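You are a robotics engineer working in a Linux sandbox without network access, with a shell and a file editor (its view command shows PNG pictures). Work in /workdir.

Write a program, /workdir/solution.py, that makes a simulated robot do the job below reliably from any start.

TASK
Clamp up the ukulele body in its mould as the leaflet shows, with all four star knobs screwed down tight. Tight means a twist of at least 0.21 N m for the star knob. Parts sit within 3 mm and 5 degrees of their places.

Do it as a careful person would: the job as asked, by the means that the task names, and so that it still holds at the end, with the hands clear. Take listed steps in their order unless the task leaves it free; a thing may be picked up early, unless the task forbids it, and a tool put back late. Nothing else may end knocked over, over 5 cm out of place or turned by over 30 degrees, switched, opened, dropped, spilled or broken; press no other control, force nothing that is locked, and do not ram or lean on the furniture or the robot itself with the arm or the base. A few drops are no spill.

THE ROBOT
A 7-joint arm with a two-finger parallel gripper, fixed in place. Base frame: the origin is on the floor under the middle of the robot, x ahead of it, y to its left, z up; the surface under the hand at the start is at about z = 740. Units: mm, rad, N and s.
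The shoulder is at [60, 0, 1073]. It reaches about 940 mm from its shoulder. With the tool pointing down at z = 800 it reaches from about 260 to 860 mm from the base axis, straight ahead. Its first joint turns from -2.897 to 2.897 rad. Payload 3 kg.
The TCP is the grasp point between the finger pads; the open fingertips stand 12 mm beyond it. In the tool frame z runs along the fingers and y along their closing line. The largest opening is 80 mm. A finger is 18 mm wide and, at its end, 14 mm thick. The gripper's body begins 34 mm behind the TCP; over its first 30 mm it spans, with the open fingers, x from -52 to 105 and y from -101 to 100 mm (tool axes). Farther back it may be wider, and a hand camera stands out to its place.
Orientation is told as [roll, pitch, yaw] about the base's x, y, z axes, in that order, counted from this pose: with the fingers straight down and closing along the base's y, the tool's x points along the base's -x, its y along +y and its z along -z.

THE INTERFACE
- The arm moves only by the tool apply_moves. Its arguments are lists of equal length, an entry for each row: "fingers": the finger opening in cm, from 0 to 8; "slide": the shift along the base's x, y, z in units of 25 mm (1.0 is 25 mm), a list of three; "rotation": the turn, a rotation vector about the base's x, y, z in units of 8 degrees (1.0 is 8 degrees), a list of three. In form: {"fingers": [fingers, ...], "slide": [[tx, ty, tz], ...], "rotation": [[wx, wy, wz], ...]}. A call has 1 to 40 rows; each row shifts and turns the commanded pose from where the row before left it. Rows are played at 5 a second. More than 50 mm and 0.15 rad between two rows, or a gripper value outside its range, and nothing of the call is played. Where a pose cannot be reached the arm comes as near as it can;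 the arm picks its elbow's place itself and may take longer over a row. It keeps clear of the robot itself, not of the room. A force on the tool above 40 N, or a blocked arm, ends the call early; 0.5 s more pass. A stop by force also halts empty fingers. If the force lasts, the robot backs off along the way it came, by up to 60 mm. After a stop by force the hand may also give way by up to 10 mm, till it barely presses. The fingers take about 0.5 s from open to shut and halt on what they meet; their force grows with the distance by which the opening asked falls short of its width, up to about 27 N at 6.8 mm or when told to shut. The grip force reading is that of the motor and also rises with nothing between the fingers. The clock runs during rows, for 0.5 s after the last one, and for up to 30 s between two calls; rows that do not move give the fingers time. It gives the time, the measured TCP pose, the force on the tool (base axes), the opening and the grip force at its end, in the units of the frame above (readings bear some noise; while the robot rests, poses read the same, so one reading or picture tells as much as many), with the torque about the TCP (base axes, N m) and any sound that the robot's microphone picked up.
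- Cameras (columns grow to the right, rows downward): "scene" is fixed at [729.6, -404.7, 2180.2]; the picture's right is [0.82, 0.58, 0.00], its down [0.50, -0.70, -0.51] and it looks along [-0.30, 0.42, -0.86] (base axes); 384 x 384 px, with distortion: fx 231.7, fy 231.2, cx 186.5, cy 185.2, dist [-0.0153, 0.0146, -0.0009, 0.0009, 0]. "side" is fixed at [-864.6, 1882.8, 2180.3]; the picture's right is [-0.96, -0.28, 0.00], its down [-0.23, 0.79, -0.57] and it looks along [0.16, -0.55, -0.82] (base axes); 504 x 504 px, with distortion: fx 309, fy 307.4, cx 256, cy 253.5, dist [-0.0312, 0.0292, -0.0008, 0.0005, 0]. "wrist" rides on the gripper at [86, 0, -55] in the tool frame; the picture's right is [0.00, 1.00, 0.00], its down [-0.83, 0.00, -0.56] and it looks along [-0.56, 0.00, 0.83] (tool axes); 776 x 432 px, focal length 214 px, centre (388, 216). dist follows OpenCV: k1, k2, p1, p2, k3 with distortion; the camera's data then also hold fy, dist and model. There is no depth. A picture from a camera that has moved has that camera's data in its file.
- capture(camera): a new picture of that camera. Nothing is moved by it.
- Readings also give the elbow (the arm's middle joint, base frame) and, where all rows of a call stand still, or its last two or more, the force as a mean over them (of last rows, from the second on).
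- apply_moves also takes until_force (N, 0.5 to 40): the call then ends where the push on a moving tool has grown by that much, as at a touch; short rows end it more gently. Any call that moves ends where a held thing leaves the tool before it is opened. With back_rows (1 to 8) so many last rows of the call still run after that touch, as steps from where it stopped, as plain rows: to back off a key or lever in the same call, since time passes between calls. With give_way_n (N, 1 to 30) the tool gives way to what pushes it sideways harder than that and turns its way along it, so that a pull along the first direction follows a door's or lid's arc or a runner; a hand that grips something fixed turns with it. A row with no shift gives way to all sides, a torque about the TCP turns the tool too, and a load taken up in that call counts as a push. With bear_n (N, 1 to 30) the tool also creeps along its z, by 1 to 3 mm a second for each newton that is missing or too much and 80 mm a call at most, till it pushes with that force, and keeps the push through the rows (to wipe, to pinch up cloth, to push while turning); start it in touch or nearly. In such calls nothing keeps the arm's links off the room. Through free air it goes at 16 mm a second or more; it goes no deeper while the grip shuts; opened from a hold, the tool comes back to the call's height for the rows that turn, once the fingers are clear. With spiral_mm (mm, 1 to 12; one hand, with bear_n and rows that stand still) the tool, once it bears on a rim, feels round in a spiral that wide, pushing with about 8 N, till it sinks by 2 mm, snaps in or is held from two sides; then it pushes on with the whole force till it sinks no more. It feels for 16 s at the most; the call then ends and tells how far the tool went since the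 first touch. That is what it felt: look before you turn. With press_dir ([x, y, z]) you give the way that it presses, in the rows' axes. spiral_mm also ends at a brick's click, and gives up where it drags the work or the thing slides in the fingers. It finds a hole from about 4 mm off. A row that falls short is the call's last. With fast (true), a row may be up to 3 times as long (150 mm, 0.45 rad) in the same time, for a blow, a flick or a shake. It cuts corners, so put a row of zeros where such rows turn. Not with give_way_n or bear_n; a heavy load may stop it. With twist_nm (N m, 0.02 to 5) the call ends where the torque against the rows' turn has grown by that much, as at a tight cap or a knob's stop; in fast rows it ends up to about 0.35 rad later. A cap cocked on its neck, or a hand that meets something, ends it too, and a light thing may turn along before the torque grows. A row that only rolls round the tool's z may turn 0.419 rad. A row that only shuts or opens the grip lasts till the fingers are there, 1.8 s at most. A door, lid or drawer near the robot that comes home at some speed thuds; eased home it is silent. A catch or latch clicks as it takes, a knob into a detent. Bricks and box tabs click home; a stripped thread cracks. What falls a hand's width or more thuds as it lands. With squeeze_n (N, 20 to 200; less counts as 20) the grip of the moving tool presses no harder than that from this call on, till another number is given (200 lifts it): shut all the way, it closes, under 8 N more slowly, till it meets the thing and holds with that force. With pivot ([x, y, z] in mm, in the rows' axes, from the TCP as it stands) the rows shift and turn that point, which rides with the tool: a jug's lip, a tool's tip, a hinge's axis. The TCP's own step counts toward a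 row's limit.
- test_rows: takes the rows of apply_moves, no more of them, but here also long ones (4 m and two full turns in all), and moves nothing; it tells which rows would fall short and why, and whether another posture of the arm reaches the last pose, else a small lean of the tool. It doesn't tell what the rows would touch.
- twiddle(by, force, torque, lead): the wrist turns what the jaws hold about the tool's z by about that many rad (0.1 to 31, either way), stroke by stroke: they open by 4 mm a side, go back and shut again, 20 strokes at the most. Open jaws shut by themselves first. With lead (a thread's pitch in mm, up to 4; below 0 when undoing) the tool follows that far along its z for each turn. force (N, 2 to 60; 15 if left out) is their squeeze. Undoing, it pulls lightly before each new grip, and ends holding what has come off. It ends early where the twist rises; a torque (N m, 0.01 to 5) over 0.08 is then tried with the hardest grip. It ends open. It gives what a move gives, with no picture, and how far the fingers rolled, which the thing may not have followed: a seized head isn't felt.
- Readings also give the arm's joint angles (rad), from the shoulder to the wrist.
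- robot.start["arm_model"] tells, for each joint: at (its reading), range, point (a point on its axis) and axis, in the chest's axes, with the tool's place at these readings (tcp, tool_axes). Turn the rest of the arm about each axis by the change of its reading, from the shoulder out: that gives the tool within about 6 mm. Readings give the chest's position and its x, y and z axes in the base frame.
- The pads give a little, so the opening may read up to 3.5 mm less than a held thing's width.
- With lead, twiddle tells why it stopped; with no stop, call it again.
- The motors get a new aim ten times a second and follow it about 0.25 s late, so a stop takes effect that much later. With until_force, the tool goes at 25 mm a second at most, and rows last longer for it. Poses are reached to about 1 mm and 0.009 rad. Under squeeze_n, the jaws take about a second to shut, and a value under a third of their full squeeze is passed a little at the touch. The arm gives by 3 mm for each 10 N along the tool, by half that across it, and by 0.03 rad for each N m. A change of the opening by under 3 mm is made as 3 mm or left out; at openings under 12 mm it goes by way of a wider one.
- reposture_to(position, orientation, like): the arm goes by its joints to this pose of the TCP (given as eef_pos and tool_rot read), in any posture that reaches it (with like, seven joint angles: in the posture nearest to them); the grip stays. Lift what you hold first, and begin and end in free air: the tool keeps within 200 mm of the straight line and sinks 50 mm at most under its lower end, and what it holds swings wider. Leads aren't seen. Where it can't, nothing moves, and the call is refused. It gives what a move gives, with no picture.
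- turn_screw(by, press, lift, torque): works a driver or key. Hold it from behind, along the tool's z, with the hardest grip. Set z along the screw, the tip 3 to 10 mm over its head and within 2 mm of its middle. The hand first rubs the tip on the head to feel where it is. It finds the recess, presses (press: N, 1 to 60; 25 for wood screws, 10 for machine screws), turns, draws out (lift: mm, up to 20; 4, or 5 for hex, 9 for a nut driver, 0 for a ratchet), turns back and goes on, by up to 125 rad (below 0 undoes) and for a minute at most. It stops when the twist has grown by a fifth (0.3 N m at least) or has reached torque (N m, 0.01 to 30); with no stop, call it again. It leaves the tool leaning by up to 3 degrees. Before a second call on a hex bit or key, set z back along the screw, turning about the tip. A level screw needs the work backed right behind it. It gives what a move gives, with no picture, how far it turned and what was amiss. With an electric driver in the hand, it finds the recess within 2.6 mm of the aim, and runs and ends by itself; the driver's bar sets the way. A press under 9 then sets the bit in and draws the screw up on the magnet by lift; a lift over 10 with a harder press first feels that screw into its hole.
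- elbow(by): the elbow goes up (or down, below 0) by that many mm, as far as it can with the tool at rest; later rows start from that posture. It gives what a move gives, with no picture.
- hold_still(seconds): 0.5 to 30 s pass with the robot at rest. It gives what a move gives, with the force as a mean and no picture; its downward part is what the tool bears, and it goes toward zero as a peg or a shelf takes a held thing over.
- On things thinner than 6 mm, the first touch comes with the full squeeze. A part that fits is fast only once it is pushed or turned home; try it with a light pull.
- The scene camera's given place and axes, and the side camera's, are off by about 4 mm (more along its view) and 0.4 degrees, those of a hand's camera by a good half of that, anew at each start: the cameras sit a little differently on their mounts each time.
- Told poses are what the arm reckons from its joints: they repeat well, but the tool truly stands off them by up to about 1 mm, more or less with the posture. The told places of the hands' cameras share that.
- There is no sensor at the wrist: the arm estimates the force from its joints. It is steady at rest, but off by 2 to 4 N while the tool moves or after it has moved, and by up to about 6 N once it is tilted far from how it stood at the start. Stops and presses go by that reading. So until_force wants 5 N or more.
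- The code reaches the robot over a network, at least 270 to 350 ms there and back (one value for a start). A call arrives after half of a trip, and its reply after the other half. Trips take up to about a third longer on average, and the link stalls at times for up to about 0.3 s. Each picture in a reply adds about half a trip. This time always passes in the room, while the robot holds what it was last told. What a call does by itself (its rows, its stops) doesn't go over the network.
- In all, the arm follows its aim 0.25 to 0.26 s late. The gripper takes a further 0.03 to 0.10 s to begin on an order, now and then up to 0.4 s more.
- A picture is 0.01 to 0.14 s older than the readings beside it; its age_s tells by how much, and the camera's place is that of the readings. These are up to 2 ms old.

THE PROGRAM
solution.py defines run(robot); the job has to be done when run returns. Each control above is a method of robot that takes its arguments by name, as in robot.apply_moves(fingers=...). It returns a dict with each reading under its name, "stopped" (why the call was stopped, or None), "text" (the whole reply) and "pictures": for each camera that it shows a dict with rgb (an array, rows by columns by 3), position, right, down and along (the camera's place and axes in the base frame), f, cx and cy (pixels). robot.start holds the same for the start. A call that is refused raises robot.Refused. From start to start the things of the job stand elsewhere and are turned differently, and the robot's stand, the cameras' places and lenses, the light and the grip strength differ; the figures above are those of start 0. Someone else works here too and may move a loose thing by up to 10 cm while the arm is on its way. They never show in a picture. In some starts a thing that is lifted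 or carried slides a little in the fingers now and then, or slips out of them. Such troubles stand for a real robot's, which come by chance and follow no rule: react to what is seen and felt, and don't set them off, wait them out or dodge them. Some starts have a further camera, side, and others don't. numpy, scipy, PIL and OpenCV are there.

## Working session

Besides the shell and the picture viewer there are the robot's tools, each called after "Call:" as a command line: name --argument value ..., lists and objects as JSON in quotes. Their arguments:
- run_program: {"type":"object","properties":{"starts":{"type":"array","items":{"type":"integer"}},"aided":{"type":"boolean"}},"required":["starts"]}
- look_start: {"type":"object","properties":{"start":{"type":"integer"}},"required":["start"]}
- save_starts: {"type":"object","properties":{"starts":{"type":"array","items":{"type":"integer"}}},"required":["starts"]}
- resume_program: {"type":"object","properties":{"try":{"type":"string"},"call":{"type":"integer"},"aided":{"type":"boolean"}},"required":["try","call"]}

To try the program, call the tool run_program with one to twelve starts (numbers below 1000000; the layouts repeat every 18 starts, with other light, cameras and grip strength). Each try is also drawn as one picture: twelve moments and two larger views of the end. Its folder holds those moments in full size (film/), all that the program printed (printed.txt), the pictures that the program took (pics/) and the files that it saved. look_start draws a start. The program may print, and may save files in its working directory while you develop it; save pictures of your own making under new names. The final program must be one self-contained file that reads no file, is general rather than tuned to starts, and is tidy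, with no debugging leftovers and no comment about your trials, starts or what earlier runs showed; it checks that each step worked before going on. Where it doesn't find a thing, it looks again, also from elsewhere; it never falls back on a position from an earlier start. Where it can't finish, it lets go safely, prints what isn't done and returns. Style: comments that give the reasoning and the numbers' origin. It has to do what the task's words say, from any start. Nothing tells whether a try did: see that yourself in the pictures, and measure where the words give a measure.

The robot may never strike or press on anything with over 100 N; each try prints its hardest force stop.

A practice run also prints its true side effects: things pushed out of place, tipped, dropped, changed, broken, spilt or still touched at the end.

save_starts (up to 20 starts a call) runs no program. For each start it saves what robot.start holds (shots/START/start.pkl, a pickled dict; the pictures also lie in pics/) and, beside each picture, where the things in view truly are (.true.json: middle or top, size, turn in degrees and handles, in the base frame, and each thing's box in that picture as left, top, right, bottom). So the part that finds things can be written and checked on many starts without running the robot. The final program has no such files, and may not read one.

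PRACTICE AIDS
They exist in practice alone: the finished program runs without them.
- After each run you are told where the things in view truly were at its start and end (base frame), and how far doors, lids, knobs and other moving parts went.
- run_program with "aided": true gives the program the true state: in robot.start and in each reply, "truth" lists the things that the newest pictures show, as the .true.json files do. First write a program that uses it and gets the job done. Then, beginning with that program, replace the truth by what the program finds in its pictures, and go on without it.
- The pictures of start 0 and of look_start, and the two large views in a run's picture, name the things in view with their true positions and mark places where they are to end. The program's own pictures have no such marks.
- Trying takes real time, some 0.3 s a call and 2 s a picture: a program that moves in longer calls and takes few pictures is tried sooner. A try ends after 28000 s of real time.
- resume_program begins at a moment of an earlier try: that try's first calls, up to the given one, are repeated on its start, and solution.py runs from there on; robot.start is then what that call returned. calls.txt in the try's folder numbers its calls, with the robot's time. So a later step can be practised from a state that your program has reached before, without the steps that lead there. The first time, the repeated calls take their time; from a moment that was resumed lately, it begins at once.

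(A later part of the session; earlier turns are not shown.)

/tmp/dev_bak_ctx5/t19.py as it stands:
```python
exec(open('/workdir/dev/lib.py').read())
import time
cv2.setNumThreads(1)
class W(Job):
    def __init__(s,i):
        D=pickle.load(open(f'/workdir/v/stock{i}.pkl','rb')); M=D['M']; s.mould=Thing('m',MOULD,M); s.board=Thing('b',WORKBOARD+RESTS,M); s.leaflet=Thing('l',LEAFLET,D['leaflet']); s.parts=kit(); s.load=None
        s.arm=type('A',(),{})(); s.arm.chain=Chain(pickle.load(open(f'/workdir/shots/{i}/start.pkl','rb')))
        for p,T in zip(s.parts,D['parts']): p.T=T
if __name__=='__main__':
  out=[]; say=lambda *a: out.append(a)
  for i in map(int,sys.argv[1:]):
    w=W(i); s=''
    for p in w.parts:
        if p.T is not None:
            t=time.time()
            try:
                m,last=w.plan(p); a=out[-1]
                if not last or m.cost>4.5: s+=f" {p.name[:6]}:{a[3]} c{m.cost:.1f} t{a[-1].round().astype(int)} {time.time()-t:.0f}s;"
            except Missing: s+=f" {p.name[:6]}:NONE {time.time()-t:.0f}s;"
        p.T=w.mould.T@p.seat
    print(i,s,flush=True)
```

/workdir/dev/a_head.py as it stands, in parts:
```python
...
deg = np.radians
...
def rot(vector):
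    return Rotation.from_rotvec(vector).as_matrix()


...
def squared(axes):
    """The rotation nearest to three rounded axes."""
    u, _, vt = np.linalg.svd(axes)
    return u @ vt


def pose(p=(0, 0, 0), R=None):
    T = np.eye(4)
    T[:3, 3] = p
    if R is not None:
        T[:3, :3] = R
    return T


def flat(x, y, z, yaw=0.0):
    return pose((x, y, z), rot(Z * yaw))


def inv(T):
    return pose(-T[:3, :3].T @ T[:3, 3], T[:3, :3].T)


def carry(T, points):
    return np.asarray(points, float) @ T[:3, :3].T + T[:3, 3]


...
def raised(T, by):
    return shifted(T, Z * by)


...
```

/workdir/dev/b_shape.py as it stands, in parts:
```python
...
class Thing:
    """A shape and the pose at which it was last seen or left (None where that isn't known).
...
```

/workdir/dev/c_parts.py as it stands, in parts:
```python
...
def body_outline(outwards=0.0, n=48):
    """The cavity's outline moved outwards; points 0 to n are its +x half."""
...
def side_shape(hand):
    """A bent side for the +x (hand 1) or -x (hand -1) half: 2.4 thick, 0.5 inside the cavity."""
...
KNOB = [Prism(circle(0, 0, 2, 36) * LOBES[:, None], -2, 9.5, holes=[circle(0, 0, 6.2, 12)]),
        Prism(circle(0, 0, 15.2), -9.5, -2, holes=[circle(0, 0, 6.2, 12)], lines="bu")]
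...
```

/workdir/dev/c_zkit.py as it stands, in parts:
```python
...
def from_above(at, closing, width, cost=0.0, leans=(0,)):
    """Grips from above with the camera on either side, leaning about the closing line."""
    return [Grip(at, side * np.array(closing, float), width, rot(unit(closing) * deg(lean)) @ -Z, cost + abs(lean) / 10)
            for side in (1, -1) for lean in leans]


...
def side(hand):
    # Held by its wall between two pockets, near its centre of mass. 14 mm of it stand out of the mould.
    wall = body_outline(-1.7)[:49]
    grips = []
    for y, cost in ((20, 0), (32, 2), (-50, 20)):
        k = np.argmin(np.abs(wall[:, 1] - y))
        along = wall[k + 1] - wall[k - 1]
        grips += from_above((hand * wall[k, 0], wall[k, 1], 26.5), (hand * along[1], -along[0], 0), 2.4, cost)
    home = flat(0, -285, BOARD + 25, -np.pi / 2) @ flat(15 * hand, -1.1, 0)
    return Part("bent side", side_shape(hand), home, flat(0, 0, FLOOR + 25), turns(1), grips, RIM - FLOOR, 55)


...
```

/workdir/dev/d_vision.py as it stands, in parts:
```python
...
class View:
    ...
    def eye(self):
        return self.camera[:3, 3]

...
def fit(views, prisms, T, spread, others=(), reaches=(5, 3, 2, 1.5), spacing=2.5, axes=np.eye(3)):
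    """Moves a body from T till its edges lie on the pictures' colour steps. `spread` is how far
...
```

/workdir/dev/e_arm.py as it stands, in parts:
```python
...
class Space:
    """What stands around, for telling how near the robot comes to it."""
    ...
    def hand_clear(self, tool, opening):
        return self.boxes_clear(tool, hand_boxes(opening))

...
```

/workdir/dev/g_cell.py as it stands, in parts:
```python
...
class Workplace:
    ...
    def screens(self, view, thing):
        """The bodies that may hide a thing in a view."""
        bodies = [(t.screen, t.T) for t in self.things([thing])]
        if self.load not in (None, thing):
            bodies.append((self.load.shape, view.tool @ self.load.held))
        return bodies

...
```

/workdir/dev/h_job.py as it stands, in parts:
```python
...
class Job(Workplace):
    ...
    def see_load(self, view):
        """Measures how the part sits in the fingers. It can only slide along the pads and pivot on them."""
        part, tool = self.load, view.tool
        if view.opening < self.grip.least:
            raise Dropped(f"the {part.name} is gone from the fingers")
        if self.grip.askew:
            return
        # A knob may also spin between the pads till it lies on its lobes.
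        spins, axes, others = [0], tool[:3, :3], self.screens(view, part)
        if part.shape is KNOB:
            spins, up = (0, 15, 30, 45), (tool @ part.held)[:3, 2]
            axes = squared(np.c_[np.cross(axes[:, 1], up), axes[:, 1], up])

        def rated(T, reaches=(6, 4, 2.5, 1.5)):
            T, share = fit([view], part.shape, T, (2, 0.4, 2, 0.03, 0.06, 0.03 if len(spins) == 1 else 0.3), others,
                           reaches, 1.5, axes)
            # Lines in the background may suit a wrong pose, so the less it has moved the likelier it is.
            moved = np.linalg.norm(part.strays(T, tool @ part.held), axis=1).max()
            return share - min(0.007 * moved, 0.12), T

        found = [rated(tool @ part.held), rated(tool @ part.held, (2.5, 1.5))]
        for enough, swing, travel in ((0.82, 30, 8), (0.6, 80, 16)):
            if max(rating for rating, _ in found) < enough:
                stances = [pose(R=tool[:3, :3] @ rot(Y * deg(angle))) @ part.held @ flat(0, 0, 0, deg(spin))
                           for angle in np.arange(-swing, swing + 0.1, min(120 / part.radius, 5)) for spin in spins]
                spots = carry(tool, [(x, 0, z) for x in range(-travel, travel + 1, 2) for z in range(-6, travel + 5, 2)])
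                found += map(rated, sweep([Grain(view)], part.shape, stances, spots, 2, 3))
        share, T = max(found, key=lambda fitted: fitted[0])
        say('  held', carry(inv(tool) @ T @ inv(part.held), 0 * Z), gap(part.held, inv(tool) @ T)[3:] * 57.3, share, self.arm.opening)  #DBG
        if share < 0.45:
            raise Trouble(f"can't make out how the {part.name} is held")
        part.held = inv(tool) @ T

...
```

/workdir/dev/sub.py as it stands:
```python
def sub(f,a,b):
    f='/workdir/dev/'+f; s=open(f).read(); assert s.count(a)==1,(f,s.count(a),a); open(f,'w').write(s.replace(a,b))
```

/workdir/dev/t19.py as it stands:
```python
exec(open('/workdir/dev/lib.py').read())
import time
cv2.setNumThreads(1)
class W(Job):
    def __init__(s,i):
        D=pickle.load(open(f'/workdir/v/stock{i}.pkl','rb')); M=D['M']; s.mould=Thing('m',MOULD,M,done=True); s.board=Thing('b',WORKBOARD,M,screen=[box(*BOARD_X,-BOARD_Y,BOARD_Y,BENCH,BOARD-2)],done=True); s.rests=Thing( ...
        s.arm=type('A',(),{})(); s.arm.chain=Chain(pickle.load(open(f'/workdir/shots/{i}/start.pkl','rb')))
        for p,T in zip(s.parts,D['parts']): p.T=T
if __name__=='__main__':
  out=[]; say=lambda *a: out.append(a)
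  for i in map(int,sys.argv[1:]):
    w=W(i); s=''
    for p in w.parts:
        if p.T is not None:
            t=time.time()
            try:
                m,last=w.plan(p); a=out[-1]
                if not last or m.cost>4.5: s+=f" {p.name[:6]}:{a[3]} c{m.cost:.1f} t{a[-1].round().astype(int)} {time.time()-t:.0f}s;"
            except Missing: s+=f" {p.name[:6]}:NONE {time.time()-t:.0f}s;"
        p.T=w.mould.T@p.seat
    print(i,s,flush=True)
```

```bash
cd /workdir; cat > /tmp/a.py <<'E'
exec(open('/workdir/dev/t19.py').read().split("if __name__")[0])
wall=body_outline(-1.7,240)[:241]
pk=Thing('p',side_shape(1)[1:],raised(np.eye(4),800)); sp=Space(np.eye(4),[pk])
S=side_shape(1)[0]; print('com',wall[:-1].mean(0))
for y in (-34,-30,-27,8,10,12,14,20):
    k=np.argmin(np.abs(wall[:,1]-y)); al=wall[k+5]-wall[k-5]
    g=from_above((wall[k,0],wall[k,1],26.5),(al[1],-al[0],0),2.4)[0]
    loc=carry(inv(g.T),np.c_[wall,0*wall[:,0]]); m=(np.abs(loc[:,0])<9)&(np.abs(loc[:,1])<8)
    print(y,wall[k],[round(float(sp.hand_clear(raised(g.T,800),o)),1) for o in (13,2.4)],loc[m,1].round(2)[::2])
E
python3 /tmp/a.py
```

```text
com [52.81  4.2 ]
-34 [ 50.13 -34.34] [10.3, 9.6] [0.66 0.31 0.09 0.   0.06 0.29 0.7 ]
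-30 [ 49.57 -29.9 ] [6.0, 5.3] [0.76 0.36 0.1  0.   0.07 0.34 0.8 ]
-27 [ 49.41 -26.91] [2.6, 2.4] [0.82 0.38 0.1  0.   0.08 0.37 0.85]
8 [62.98  8.5 ] [5.5, 2.4] [-0.   -0.04 -0.03  0.    0.01 -0.01 -0.06]
10 [63.8   9.69] [6.7, 3.8] [-0.05 -0.06 -0.03  0.    0.   -0.03 -0.1 ]
12 [65.42 12.07] [8.7, 6.6] [-0.12 -0.07 -0.02  0.   -0.01 -0.06 -0.15]
14 [67.01 14.45] [11.0, 9.5] [-0.16 -0.08 -0.02  0.   -0.01 -0.07 -0.18]
20 [70.81 20.5 ] [15.5, 15.5] [-0.23 -0.11 -0.03  0.   -0.02 -0.1  -0.24]
```

```bash
cd /workdir; cat > /tmp/e8.py <<'E'
exec(open('/workdir/dev/sub.py').read())
sub('c_zkit.py','''    wall = body_outline(-1.7)[:49]
''','''    wall = body_outline(-1.7, 240)[:241]
''')
sub('c_zkit.py','((20, 0), (32, 2), (-50, 20))','((10, 0), (20, 2), (-32, 8))')
sub('h_job.py','''        # A knob may also spin between the pads till it lies on its lobes.
        spins, axes, others = [0], tool[:3, :3], self.screens(view, part)
        if part.shape is KNOB:
            spins, up = (0, 15, 30, 45), (tool @ part.held)[:3, 2]
            axes = squared(np.c_[np.cross(axes[:, 1], up), axes[:, 1], up])

        def rated(T, reaches=(6, 4, 2.5, 1.5)):
            T, share = fit([view], part.shape, T, (2, 0.4, 2, 0.03, 0.06, 0.03 if len(spins) == 1 else 0.3), others,
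                           reaches, 1.5, axes)''','''        # A curved wall may also twist a little between the pads, and a knob spin till it lies on its lobes.
        spins, play = ((0, -3, 3) if part in self.parts[:2] else [0]), 0.03
        axes, others = tool[:3, :3], self.screens(view, part)
        if part.shape is KNOB:
            spins, play, up = (0, 15, 30, 45), 0.3, (tool @ part.held)[:3, 2]
            axes = squared(np.c_[np.cross(axes[:, 1], up), axes[:, 1], up])

        def rated(T, reaches=(6, 4, 2.5, 1.5)):
            T, share = fit([view], part.shape, T, (2, 0.4, 2, 0.03, 0.06, play), others, reaches, 1.5, axes)''')
sub('h_job.py','''                stances = [pose(R=tool[:3, :3] @ rot(Y * deg(angle))) @ part.held @ flat(0, 0, 0, deg(spin))
                           for angle in np.arange(-swing, swing + 0.1, min(120 / part.radius, 5)) for spin in spins]''',
'''                stances = [pose(R=rot(axes[:, 1] * deg(angle)) @ rot(axes[:, 2] * deg(spin)) @ tool[:3, :3]) @ part.held
                           for angle in np.arange(-swing, swing + 0.1, min(120 / part.radius, 5)) for spin in spins]''')
E
python3 /tmp/e8.py; sed -i 's/if not last or m.cost>4.5:/if not last or m.cost>4.5 or p.name[:4]=="bent":/' dev/t19.py; python3 dev/t19.py 12 0 3 | cut -c1-150
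```

```text
12  bent s:0 c1.9 t[0 0] 0s; bent s:0 c4.8 t[0 0] 0s; medium:0 c5.6 t[0 0] 1s; washer:0 c6.1 t[18 18] 0s; washer:0 c5.9 t[18 18] 0s; star k:0 c5.8 t[2
0  bent s:0 c1.9 t[0 0] 0s; bent s:0 c4.7 t[0 0] 0s; neck b:2 c9.3 t[0 0] 28s; tail b:2 c10.4 t[0 0] 35s; waist :2 c13.2 t[36 54] 3s; medium:0 c5.6 t[
3  bent s:0 c1.9 t[0 0] 0s; bent s:0 c3.5 t[0 0] 0s; tail b:2 c11.3 t[36 36] 28s; medium:0 c5.6 t[0 0] 1s; washer:0 c5.9 t[18 18] 0s; washer:0 c6.3 t[
```

```bash
cd /workdir; ls dev; cat dev/build.sh; wc -l dev/[a-w]_*.py; cat dev/x4.py; cat dev/rep.sh
```

```text
a_head.py
alltruth.pkl
b_shape.py
base0.py
build.sh
c_parts.py
c_zkit.py
d_vision.py
e_arm.py
f_find.py
f_plan.py
fix0.pkl
g_cell.py
h_job.py
leaflets.pkl
lib.py
m1.py
m2.py
m3.py
m4.py
m5.py
m6.py
mkstate.py
mlib.py
mould.pkl
rep.sh
sub.py
surveys.pkl
t1.py
t10.py
t11.py
t12.py
t13.py
t14.py
t15.py
t16.py
t17.py
t18.py
t19.py
t2.py
t20.py
t21.py
t22.py
t23.py
t24.py
t25.py
t26.py
t27.py
t28.py
t29.py
t3.py
t30.py
t31.py
t32.py
t33.py
t34.py
t35.py
t36.py
t4.py
t5.py
t6.py
t7.py
t8.py
t9.py
tri.py
truth0.py
v1.py
v2.py
vis.py
x1.py
x2.py
x3.py
x4.py
x5.py
x6.py
x7.py
x8.py
xs.py
#!/bin/bash
cd /workdir; cat dev/[a-w]_*.py "$@" > solution.py; python3 -m py_compile solution.py
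    92 dev/a_head.py
   135 dev/b_shape.py
   100 dev/c_parts.py
   171 dev/c_zkit.py
   256 dev/d_vision.py
   333 dev/e_arm.py
   102 dev/f_find.py
   146 dev/f_plan.py
   184 dev/g_cell.py
   375 dev/h_job.py
  1894 total


import pickle, time, traceback, base64, zlib
LOG=[]; STATES=[]; OUT=open('log.txt','w'); DEG=np.array([1,1,1,57.3,57.3,57.3]); CALLS=[0]; T0=time.time()
np.set_printoptions(precision=2,suppress=True,linewidth=200)
STATE=None
def say(*a):
    print(f'[{len(LOG)} c{CALLS[0]} {time.time()-T0:.0f}s]',*[round(float(x),2) if isinstance(x,(float,np.floating)) else x for x in a],file=OUT,flush=True)
class Counted:
    def __init__(s,r): s._r=r; s.start=r.start; s.Refused=r.Refused
    def __getattr__(s,n):
        f=getattr(s._r,n)
        def g(**k):
            CALLS[0]+=1; r=f(**k); t=r.get('text','')
            if r.get('stopped') and not any(x in r['stopped'] for x in ('torque',)): say('   STOP',n,r['stopped'][:150],r.get('eef_pos'),r.get('force'))
            for line in t.split('\n'):
                if line.startswith(('sound','heard','micro')): say('   SOUND',line[:100])
            return r
        return g
def logged(w):
    arm=w.arm
    def look():
        arm.rest(); r=arm.robot.capture(camera='wrist'); v=View(r['pictures']['wrist'],arm.tool,arm.opening,arm.mount)
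        LOG.append(dict(pic=r['pictures']['wrist'],tool=arm.tool,opening=arm.opening,truth=r.get('truth'),q=arm.joints,parts=[(p.T,p.held if p is w.load else None) for p in w.parts],done=[p.done for p in w.parts],call=CALLS[0],leaflet=w.leaflet.T)); return v
    arm.look=look
def restored(robot):
    S=pickle.loads(zlib.decompress(base64.b64decode(STATE))); r=Counted(robot); CALLS[0]=S['call']
    r.start=dict(S['start'],**{k:v for k,v in robot.start.items() if k!='pictures'}); r.start['chest position']=S['start']['chest position']; r.start['chest axes']=S['start']['chest axes']
    w=Job(r); w.arm.mount.T=S['mount']; w.mould.T=w.board.T=w.rests.T=S['M']; w.leaflet.T=S['leaflet']; w.arm.fingers=w.arm.opening
    for p,(T,H),d in zip(w.parts,S['parts'],S['done']):
        p.T,p.done,p.held=T,d,H; p.last_seen=w.mould.T@flat(0,420 if p.shape is KNOB else -280,BOARD)
        if H is not None: w.load=p; w.arm.fingers=0
    return w
def main(w):
    (w.work if STATE is None else w.assemble)(); w.withdraw(100); print('done')
def run(robot):
    cv2.setNumThreads(1)
    w=Job(Counted(robot)) if STATE is None else restored(robot); logged(w)
    try: main(w)
    except Exception: say(traceback.format_exc()); print(traceback.format_exc()[-300:])
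    finally:
        pickle.dump(dict(log=LOG,M=w.mould.T,mount=w.arm.mount.T),open('close.pkl','wb'))
#!/bin/bash
# summary of the newest runs
cd /workdir; n=$(ls runs | tail -1 | cut -c1-3); n=${1:-$n}
for r in runs/${n}_*; do echo "$r: $(grep -c '\] == ' $r/log.txt) checks; last: $(tail -1 $r/log.txt | cut -c1-110)"; grep "TROUBLE\|Error\|SOUND\|plan.*stops [^0]\|STOP.*\(40 N\|block\|left\)" $r/log.txt | sed 's/ grip \[.*\] tilt/ tilt/; s/ | chest.*//; s/\] [^]]*joints allow.*/]/' | cut -c1-140 | head -${2:-25}; done
```

```bash
cd /workdir; cat dev/h_job.py
```

```text
# ----------------------------------------------------------------------------
# The job
# ----------------------------------------------------------------------------
# The twist that ends a stroke. The arm's torque reading strays by up to 0.2 N m, which
# still leaves more than the 0.21 N m that the task asks for.
TWIST = 0.45
LOBE = np.pi / 3


def screwed(T, angle):
    """A pose turned clockwise about the vertical through it, and sunk as a thread takes it."""
    return nudged(T, np.r_[0, 0, -PITCH * angle / (2 * np.pi), 0, 0, -angle])


class Job(Workplace):
    grip = None      # how the load is held

    # -- Looking ---------------------------------------------------------------
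    def refit(self, part, view, spread=(3, 3, 1, 0.02, 0.02, 0.05)):
        """Corrects the pose of a part that isn't in the hand. Returns the share of it that is borne out."""
        T, share = fit([view], part.shape, part.T, spread, self.screens(view, part), (7, 5, 3, 2, 1.5),
                       max(1.2, part.radius / 40))
        say('  refit', part.name, gap(part.T, T) * DEG, share)  #DBG
        part.T = T
        return share

    def see_load(self, view):
        """Measures how the part sits in the fingers. It can only slide along the pads and pivot on them."""
        part, tool = self.load, view.tool
        if view.opening < self.grip.least:
            raise Dropped(f"the {part.name} is gone from the fingers")
        if self.grip.askew:
            return
        # A curved wall may also twist a little between the pads, and a knob spin till it lies on its lobes.
        spins, play = ((0, -3, 3) if part in self.parts[:2] else [0]), 0.03
        axes, others = tool[:3, :3], self.screens(view, part)
        if part.shape is KNOB:
            spins, play, up = (0, 15, 30, 45), 0.3, (tool @ part.held)[:3, 2]
            axes = squared(np.c_[np.cross(axes[:, 1], up), axes[:, 1], up])

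        def rated(T, reaches=(6, 4, 2.5, 1.5)):
            T, share = fit([view], part.shape, T, (2, 0.4, 2, 0.03, 0.06, play), others, reaches, 1.5, axes)
            # Lines in the background may suit a wrong pose, so the less it has moved the likelier it is.
            moved = np.linalg.norm(part.strays(T, tool @ part.held), axis=1).max()
            return share - min(0.007 * moved, 0.12), T

        found = [rated(tool @ part.held), rated(tool @ part.held, (2.5, 1.5))]
        for enough, swing, travel in ((0.82, 30, 8), (0.6, 80, 16)):
            if max(rating for rating, _ in found) < enough:
                stances = [pose(R=rot(axes[:, 1] * deg(angle)) @ rot(axes[:, 2] * deg(spin)) @ tool[:3, :3]) @ part.held
                           for angle in np.arange(-swing, swing + 0.1, min(120 / part.radius, 5)) for spin in spins]
                spots = carry(tool, [(x, 0, z) for x in range(-travel, travel + 1, 2) for z in range(-6, travel + 5, 2)])
                found += map(rated, sweep([Grain(view)], part.shape, stances, spots, 2, 3))
        share, T = max(found, key=lambda fitted: fitted[0])
        say('  held', carry(inv(tool) @ T @ inv(part.held), 0 * Z), gap(part.held, inv(tool) @ T)[3:] * 57.3, share, self.arm.opening)  #DBG
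        if share < 0.45:
            raise Trouble(f"can't make out how the {part.name} is held")
        part.held = inv(tool) @ T

    def see_mould(self, view):
        """The mould as the hand sees it from here, which takes out the arm's own error of about a millimetre."""
        T, share = fit([view], MOULD, self.mould.T, (1.5, 1.5, 1, 0.003, 0.003, 0.005), self.screens(view, self.mould),
                       (3, 2, 1.5), 3)
        say('  mould', carry(T, RIM * Z) - carry(self.mould.T, RIM * Z), gap(self.mould.T, T)[3:] * 57.3, share)  #DBG
        return T

    # -- Taking and putting down -------------------------------------------------
    def planner(self, part):
        if part.radius < 100:
            spot = self.free_spot(part)
            staged = [shifted(T, spot) for T in part.stances(part.ups, deg(30))]
        else:      # a big part has room only on a rest; for either bar the nearer one is free by then
            staged = [self.mould.T @ (BAR_HOMES[0] if part.shape is BAR else part.home)]
        return Planner(self.arm.chain, self.space(part), part, self.mould.T @ part.seat, staged)

    def plan(self, part):
        """The next move for a part, and whether that takes it to its seat."""
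        planner = self.planner(part)
        for stops in (0, 1, 2, 3, None) if planner.takeable(part.T) else (None,):
            move = planner.anyhow(part.T) if stops is None else planner.way(part.T, stops)
            if move:
                say('plan', part.name, 'stops', stops, 'cost', move.cost, 'grip', move.grip.T[:3, 3], move.grip.T[:3, 1], 'tilt', np.degrees(np.arccos(-np.array([(move.start @ move.grip.T)[2, 2], (move.end @ move.grip.T)[2, 2]]).clip(-1, 1))))  #DBG
                return move, stops == 0
        raise Missing(f"can't get a grip on the {part.name}")

    def take(self, part, move):
        """Looks at the part from close by, since it may have been moved, grips it and lifts it."""
        arm, grip = self.arm, move.grip
        part.T, arm.fingers = move.start, grip.before
        self.travel(backed(part.T @ grip.T, Planner.HOVER))
        share = self.refit(part, arm.look())
        moved, turned = apart(move.start, part.T)
        # A dark part in the hand's shadow shows few edges; that they lie where they should is then enough.
        if share < (0.45 if moved < 2 and turned < 0.05 else 0.62):
            self.lose(part, move.start)
            raise Trouble(f"the {part.name} isn't where it was")
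        if moved > 5:
            raise Trouble(f"the {part.name} has shifted")
        goal = part.T @ grip.T
        arm.line(backed(goal, 14))
        if arm.creep(goal, 4) and apart(goal, arm.tool)[0] > (5 if grip.askew else 2):
            arm.line(backed(arm.aim, 40))
            self.lose(part, part.T)
            raise Trouble(f"something is in the way of the grip on the {part.name}")
        arm.set_fingers(0)
        say('  gripped', arm.opening, arm.force, gap(goal, arm.tool) * DEG)  #DBG
        if not grip.least < arm.opening < grip.width + 3.5:
            arm.set_fingers(grip.before)
            arm.line(backed(arm.aim, 40))
            self.lose(part, part.T)
            raise Trouble(f"the fingers missed the {part.name}")
        part.held, self.load, self.grip = inv(grip.T), part, grip
        arm.line(raised(arm.aim, 30), 10)

    def let_go(self):
        arm, part = self.arm, self.load
        part.T, self.load = arm.tool @ part.held, None
        arm.set_fingers(self.grip.after)
        arm.line(backed(arm.aim, 45))

    def set_down(self, part, end):
        arm = self.arm
        self.travel(raised(end, 30) @ inv(part.held))
        self.see_load(arm.look())
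        goal = end @ inv(part.held)
        goal = raised(goal, max(0.3, 0.8 - self.space().over_ground(goal[None], hand_boxes(self.grip.after))[0]))
        arm.line(raised(goal, 12 if self.grip.askew else 6))
        stop = arm.creep(goal, 2.5)
        say('  set down', stop and stop[:18], arm.force, gap(goal, arm.tool) * DEG)  #DBG
        self.let_go()
        # It may have toppled.
        part.T = end
        if self.refit(part, arm.look(), (3, 3, 1, 0.02, 0.02, 0.2)) < 0.75:
            self.lose(part, end)
        else:
            part.T = self.settled(part, part.T)

    def park(self):
        """Puts the load down on a free place, whichever way it is held."""
        part = self.load
        self.arm.creep(raised(self.arm.aim, part.depth + 5), 5)
        end = self.planner(part).resting(inv(part.held), self.grip.after)
        if end is None:
            raise Missing(f"there is no room to put the {part.name} down")
        self.set_down(part, end)

    # -- Fitting -------------------------------------------------------------------
    def feel_down(self, goal, depth, sway):
        """Lowers the load 4 mm past the tops of its pins or the edge of its slot, `depth` above the goal.
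        To find the way in, it first strokes to and fro in ever new directions, bearing with 2 to 7 N.
        Rows under 1 mm aren't played, and each is doubled for the arm to follow."""
        if sway:
            rows = [shifted(goal, Z * (depth - z) + sway * rot(Z * k * deg(155)) @ X)
                    for k, z in enumerate(np.linspace(0.5, 2.3, 15))]
            self.arm.play([T for T in rows for _ in range(2)], until_force=16)
        return self.arm.play([raised(goal, depth - 4)] * 2, until_force=8)

    def enter(self, part, seat):
        """Gets the part down its pins or into its slot, which have no lead-in. A long part that catches
        at one end pivots in the fingers without any force to be felt: a picture tells."""
        arm = self.arm
        for sway in (0, 1.0, 1.5, 1.0, 2.0, 1.5, 2.5):
            goal = seat @ inv(part.held)
            if self.space().hand_clear(raised(goal, 3), self.grip.after) < 0:
                raise Trouble(f"the {part.name} has slid too far in the fingers")
            arm.line(raised(goal, part.depth + 3), 8)
            stop = self.feel_down(goal, part.depth, sway)
            self.see_load(arm.look())
            heights = part.strays(arm.tool @ part.held, seat)[:, 2]
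            say('  enter', sway, stop and stop[:18], arm.force, 'heights', heights.min() - part.depth, heights.max() - part.depth, self.off(seat))  #DBG
            if heights.max() < part.depth - 1.8:
                # The fingertips reach 1.5 mm under a washer, and a knob stops at the start of its thread.
                end = raised(seat, 2.5 if part.shape is WASHER else THREAD - 2 if part.shape is KNOB else 0.5) @ inv(part.held)
                stop = arm.creep(end)
                say('  down', stop and stop[:18], arm.force, self.off(seat))  #DBG
                if apart(end, arm.tool)[0] < 4:
                    return
                heights = part.strays(arm.tool @ part.held, seat)[:, 2]
            arm.line(raised(arm.aim, max(part.depth + 2 - heights.min(), 3)), 8)
        raise Trouble(f"the {part.name} doesn't go in")

    def off(self, seat):  #DBG
        return (np.kron(np.eye(2), self.mould.T[:3, :3].T) @ gap(seat, self.arm.tool @ self.load.held)) * DEG  #DBG

    def seat(self, part, end):
        """Brings the held part to its seat, lets go and checks that it stays there."""
        arm, first, second = self.arm, part is self.parts[0], part is self.parts[1]
        nominal = inv(self.mould.T) @ end
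        # The spreader passes the short brace's pockets on their neck side and slides under them.
        # The second side passes the ends of the first a little wide, above the mould's rim.
        aside, height = (-24 * Y, 36) if part.shape is SPREADER else (-3 * X, 41) if second else (0 * X, None)
        self.travel(raised(self.mould.T @ shifted(nominal, aside), part.over) @ inv(part.held))
        view = arm.look()
        self.see_load(view)
        M = self.see_mould(view)
        # The sides go in a little short of the mould's wall, so as not to catch on its rim.
        seat = M @ shifted(nominal, -1.5 * X if first else 0.5 * X if second else 0 * X)
        if height:
            arm.line(raised(M @ shifted(nominal, aside), height) @ inv(part.held), 8)
            arm.creep(raised(seat, height) @ inv(part.held))
        self.enter(part, seat)
        if first:
            arm.creep(M @ shifted(nominal, 0.7 * X + 0.5 * Z) @ inv(part.held))
        self.let_go()
        self.check(part, raised(M @ nominal, THREAD if part.shape is KNOB else 0))

    def check(self, part, seat):
        """A single picture mixes up height and slant, so it is asked whether it fits the part in its seat
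        about as well as in any pose nearby."""
        view, left = self.arm.look(), part.T
        part.T = seat
        in_seat, seated = self.refit(part, view, (0.5, 0.5, 0.3, 0.002, 0.002, 0.2 if part.shape is KNOB else 0.005)), part.T
        part.T = left
        anywhere = self.refit(part, view, (3, 3, 3, 0.05, 0.05, 0.05))
        say('==', part.name, in_seat, anywhere, gap(seat, seated) * DEG, gap(seat, part.T) * DEG)  #DBG
        if in_seat > max(0.55, anywhere - 0.15) and apart(seat, seated)[0] < 2.5:
            part.T, part.done = seated, True
            return
        if anywhere < 0.62:
            self.lose(part, left)
        raise Trouble(f"the {part.name} isn't in its seat")

    def install(self, part):
        """Takes a part to its seat. After any trouble it begins anew from how things then lie."""
        for _ in range(16):
            try:
                if self.load:
                    self.park()
                if part.T is None:
                    self.hunt(part)
                if part.T is None:
                    raise Missing(f"can't find the {part.name}")
                move, last = self.plan(part)
                self.take(part, move)
                (self.seat if last else self.set_down)(part, move.end)
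            except Missing:
                raise
            except Trouble as trouble:
                say('TROUBLE', trouble, self.arm.opening, carry(inv(self.mould.T), self.arm.tool[:3, 3]), self.arm.reply['text'][-160:].replace('\n', ' | '))  #DBG
                if self.load and (isinstance(trouble, Dropped) or self.arm.opening < self.grip.least):
                    self.lose(part, self.arm.tool @ part.held)
            if part.done:
                return
        raise Missing(f"the {part.name} won't go in")

    # -- Screwing the knobs down -----------------------------------------------------
    def straddle(self, knob):
        """Brings the open fingers round a knob on its stud, where the joints have most room for a stroke.
        Returns that pose and the lobes that a stroke may pass. Near the base the elbow folds too far for an
        upright hand, so it leans, and then turns less far."""
        arm, chain, stud = self.arm, self.arm.chain, carry(self.mould.T, knob.seat[:3, 3])
        # The axis is taken halfway between the stud as surveyed and the knob as seen.
        upright = flat(*(stud + knob.T[:3, 3])[:2] / 2, knob.T[2, 3], yaw_of(knob.T))

        def room(T, lobes):
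            postures = [chain.posture(screwed(T, angle)) for angle in np.linspace(0, LOBE * lobes + deg(20), 2 * lobes + 3)]
            return min(-1 if q is None else min(chain.roll_left(q), 10 * chain.fold_left(q)) for q in postures)

        for lean, lobes in ((0, 3), (24, 2), (24, 1)):
            poses = [upright @ twin @ grip.T for twin in knob.twins for grip in from_above(8 * Z, Y, 26.8, 0, {lean, -lean})[::2]]
            goal = max([T for T in poses if T[2, 0] > -0.01], key=lambda T: room(T, lobes))      # camera up
            if room(goal, lobes) > 0.4:
                break
        arm.fingers = 40
        self.travel(raised(goal, 30))
        if arm.creep(goal, 6) and apart(goal, arm.tool)[0] > 3:
            raise Trouble("the fingers don't get round a star knob")
        return goal, lobes

    def stroke(self, begin, angle, step):
        """Turns the knob, pressing a little so that its thread takes, and goes back with open fingers.
        Tells whether the knob held back: the twist ended the stroke, or the lobes forced the jaws apart,
        which with their 15 mm lever takes 0.3 N m even of a weak grip of 20 N."""
        arm = self.arm
        most = 0.4 if begin[2, 2] < -0.999 else 0.14      # what a row may turn
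        arm.set_fingers(0)
        width = arm.opening
        angles = np.linspace(0, angle, int(angle / min(step, most)) + 2)[1:]
        stopped = arm.play([raised(screwed(begin, a), -0.25 * a) for a in angles], twist_nm=TWIST)
        say('    stroke', stopped and stopped[:30], np.array(arm.reply['torque']), arm.force, arm.opening, arm.joints[[2, 3, 6]])  #DBG
        held_back = width > 20 and ("torque" in (stopped or "") or arm.opening > width + 1.5)
        turned = wrap(yaw_of(begin @ inv(arm.tool)) - angle / 2) + angle / 2
        arm.set_fingers(40)
        arm.glide([raised(screwed(begin, a), PITCH * (a - turned) / (2 * np.pi))
                   for a in np.linspace(turned, 0, int(abs(turned) / most) + 2)[1:]])
        return held_back

    def wind(self, knob, lobes, beyond=0.0, step=0.4):
        """Turns a knob on by so many lobes, or till it holds back; after whole lobes the fingers meet its flats
        again. A last stroke may go `beyond` that. Returns whether it held back, and its height above its seat."""
        arm, (begin, most), stopped = self.arm, self.straddle(knob), False
        strokes = [LOBE * min(most, lobes - done) for done in range(0, max(lobes, 1), most)]
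        strokes[-1] += beyond
        for angle in strokes:
            stopped = self.stroke(begin, angle, step)
            if stopped:
                break
            begin, knob.T = (raised(T, -PITCH * angle / (2 * np.pi)) for T in (begin, knob.T))
        view = arm.look()
        arm.line(raised(arm.aim, 30))
        others = self.screens(view, knob)
        # It may have stayed behind, if its thread didn't take at once.
        T, share = max((fit([view], KNOB, knob.T @ flat(0, 0, z, deg(spin)), (1, 1, 2, 0.01, 0.01, 0.2), others,
                            (6, 4, 2.5, 1.5), 1.2) for spin in (0, 15, 30, 45) for z in (0, 2.5)),
                       key=lambda found: found[1])
        say('  knob', gap(self.mould.T @ knob.seat, T) * DEG, share)  #DBG
        if share < 0.55:
            raise Trouble("a star knob isn't to be seen on its stud")
        knob.T = T
        return stopped, T[2, 3] - knob.seat[2, 3]

    def run_down(self, knob):
        """Spins a knob down to just above its washer. Any further and it would lever the bar about
        the soundboard's edge, lifting the other end above the start of the thread."""
        height = knob.T[2, 3] - knob.seat[2, 3]
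        for _ in range(6):
            if height < 2.2:
                return
            _, height = self.wind(knob, int(np.clip(round(6 * (height - 1.7) / PITCH), 3, 18)))
        raise Trouble("a star knob doesn't run down its thread")

    def tighten(self):
        """Goes crosswise round the knobs, half a turn at a time, till each has held back. Then each must
        hold back a short slow stroke as well, and be seen down on its washer. Both strokes end between
        two flats, where slipping jaws show."""
        knobs = [self.parts[k] for k in (-4, -1, -3, -2)]
        loose = knobs
        for _ in range(14):
            if loose:
                loose = [knob for knob in loose if not self.wind(knob, 3, deg(20), 0.22)[0]]
                continue
            tries = [self.wind(knob, 0, deg(25), 0.06) for knob in knobs]
            loose = [knob for knob, (stopped, height) in zip(knobs, tries) if not stopped or height > 1.8]
            if not loose:
                return
        raise Trouble("a star knob doesn't come tight")

    # -- The whole -------------------------------------------------------------------
    def persist(self, step, *arguments):
        """Does a step with empty fingers, and again if it goes wrong."""
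        for left in (2, 1, 0):
            try:
                return step(*arguments)
            except Trouble as trouble:
                say('TROUBLE', trouble)  #DBG
                if not left:
                    raise
                self.withdraw(40)

    def withdraw(self, height):
        """Puts down what is held, opens the fingers and lifts the hand."""
        if self.load:
            try:
                self.park()
            except Trouble:
                # Lowered till it touches, it is at least not dropped.
                self.arm.creep(raised(self.arm.aim, BENCH - self.arm.aim[2, 3]), 5)
                self.let_go()
        self.arm.set_fingers(max(self.arm.fingers, 40))
        self.arm.creep(raised(self.arm.aim, height), 5)

    def work(self):
        self.persist(self.survey)
        self.persist(self.take_stock)
        self.assemble()

    def assemble(self):
        for part in self.parts:
            if not part.done:
                self.install(part)
            if part.shape is KNOB:
                self.persist(self.run_down, part)
        self.persist(self.tighten)
```

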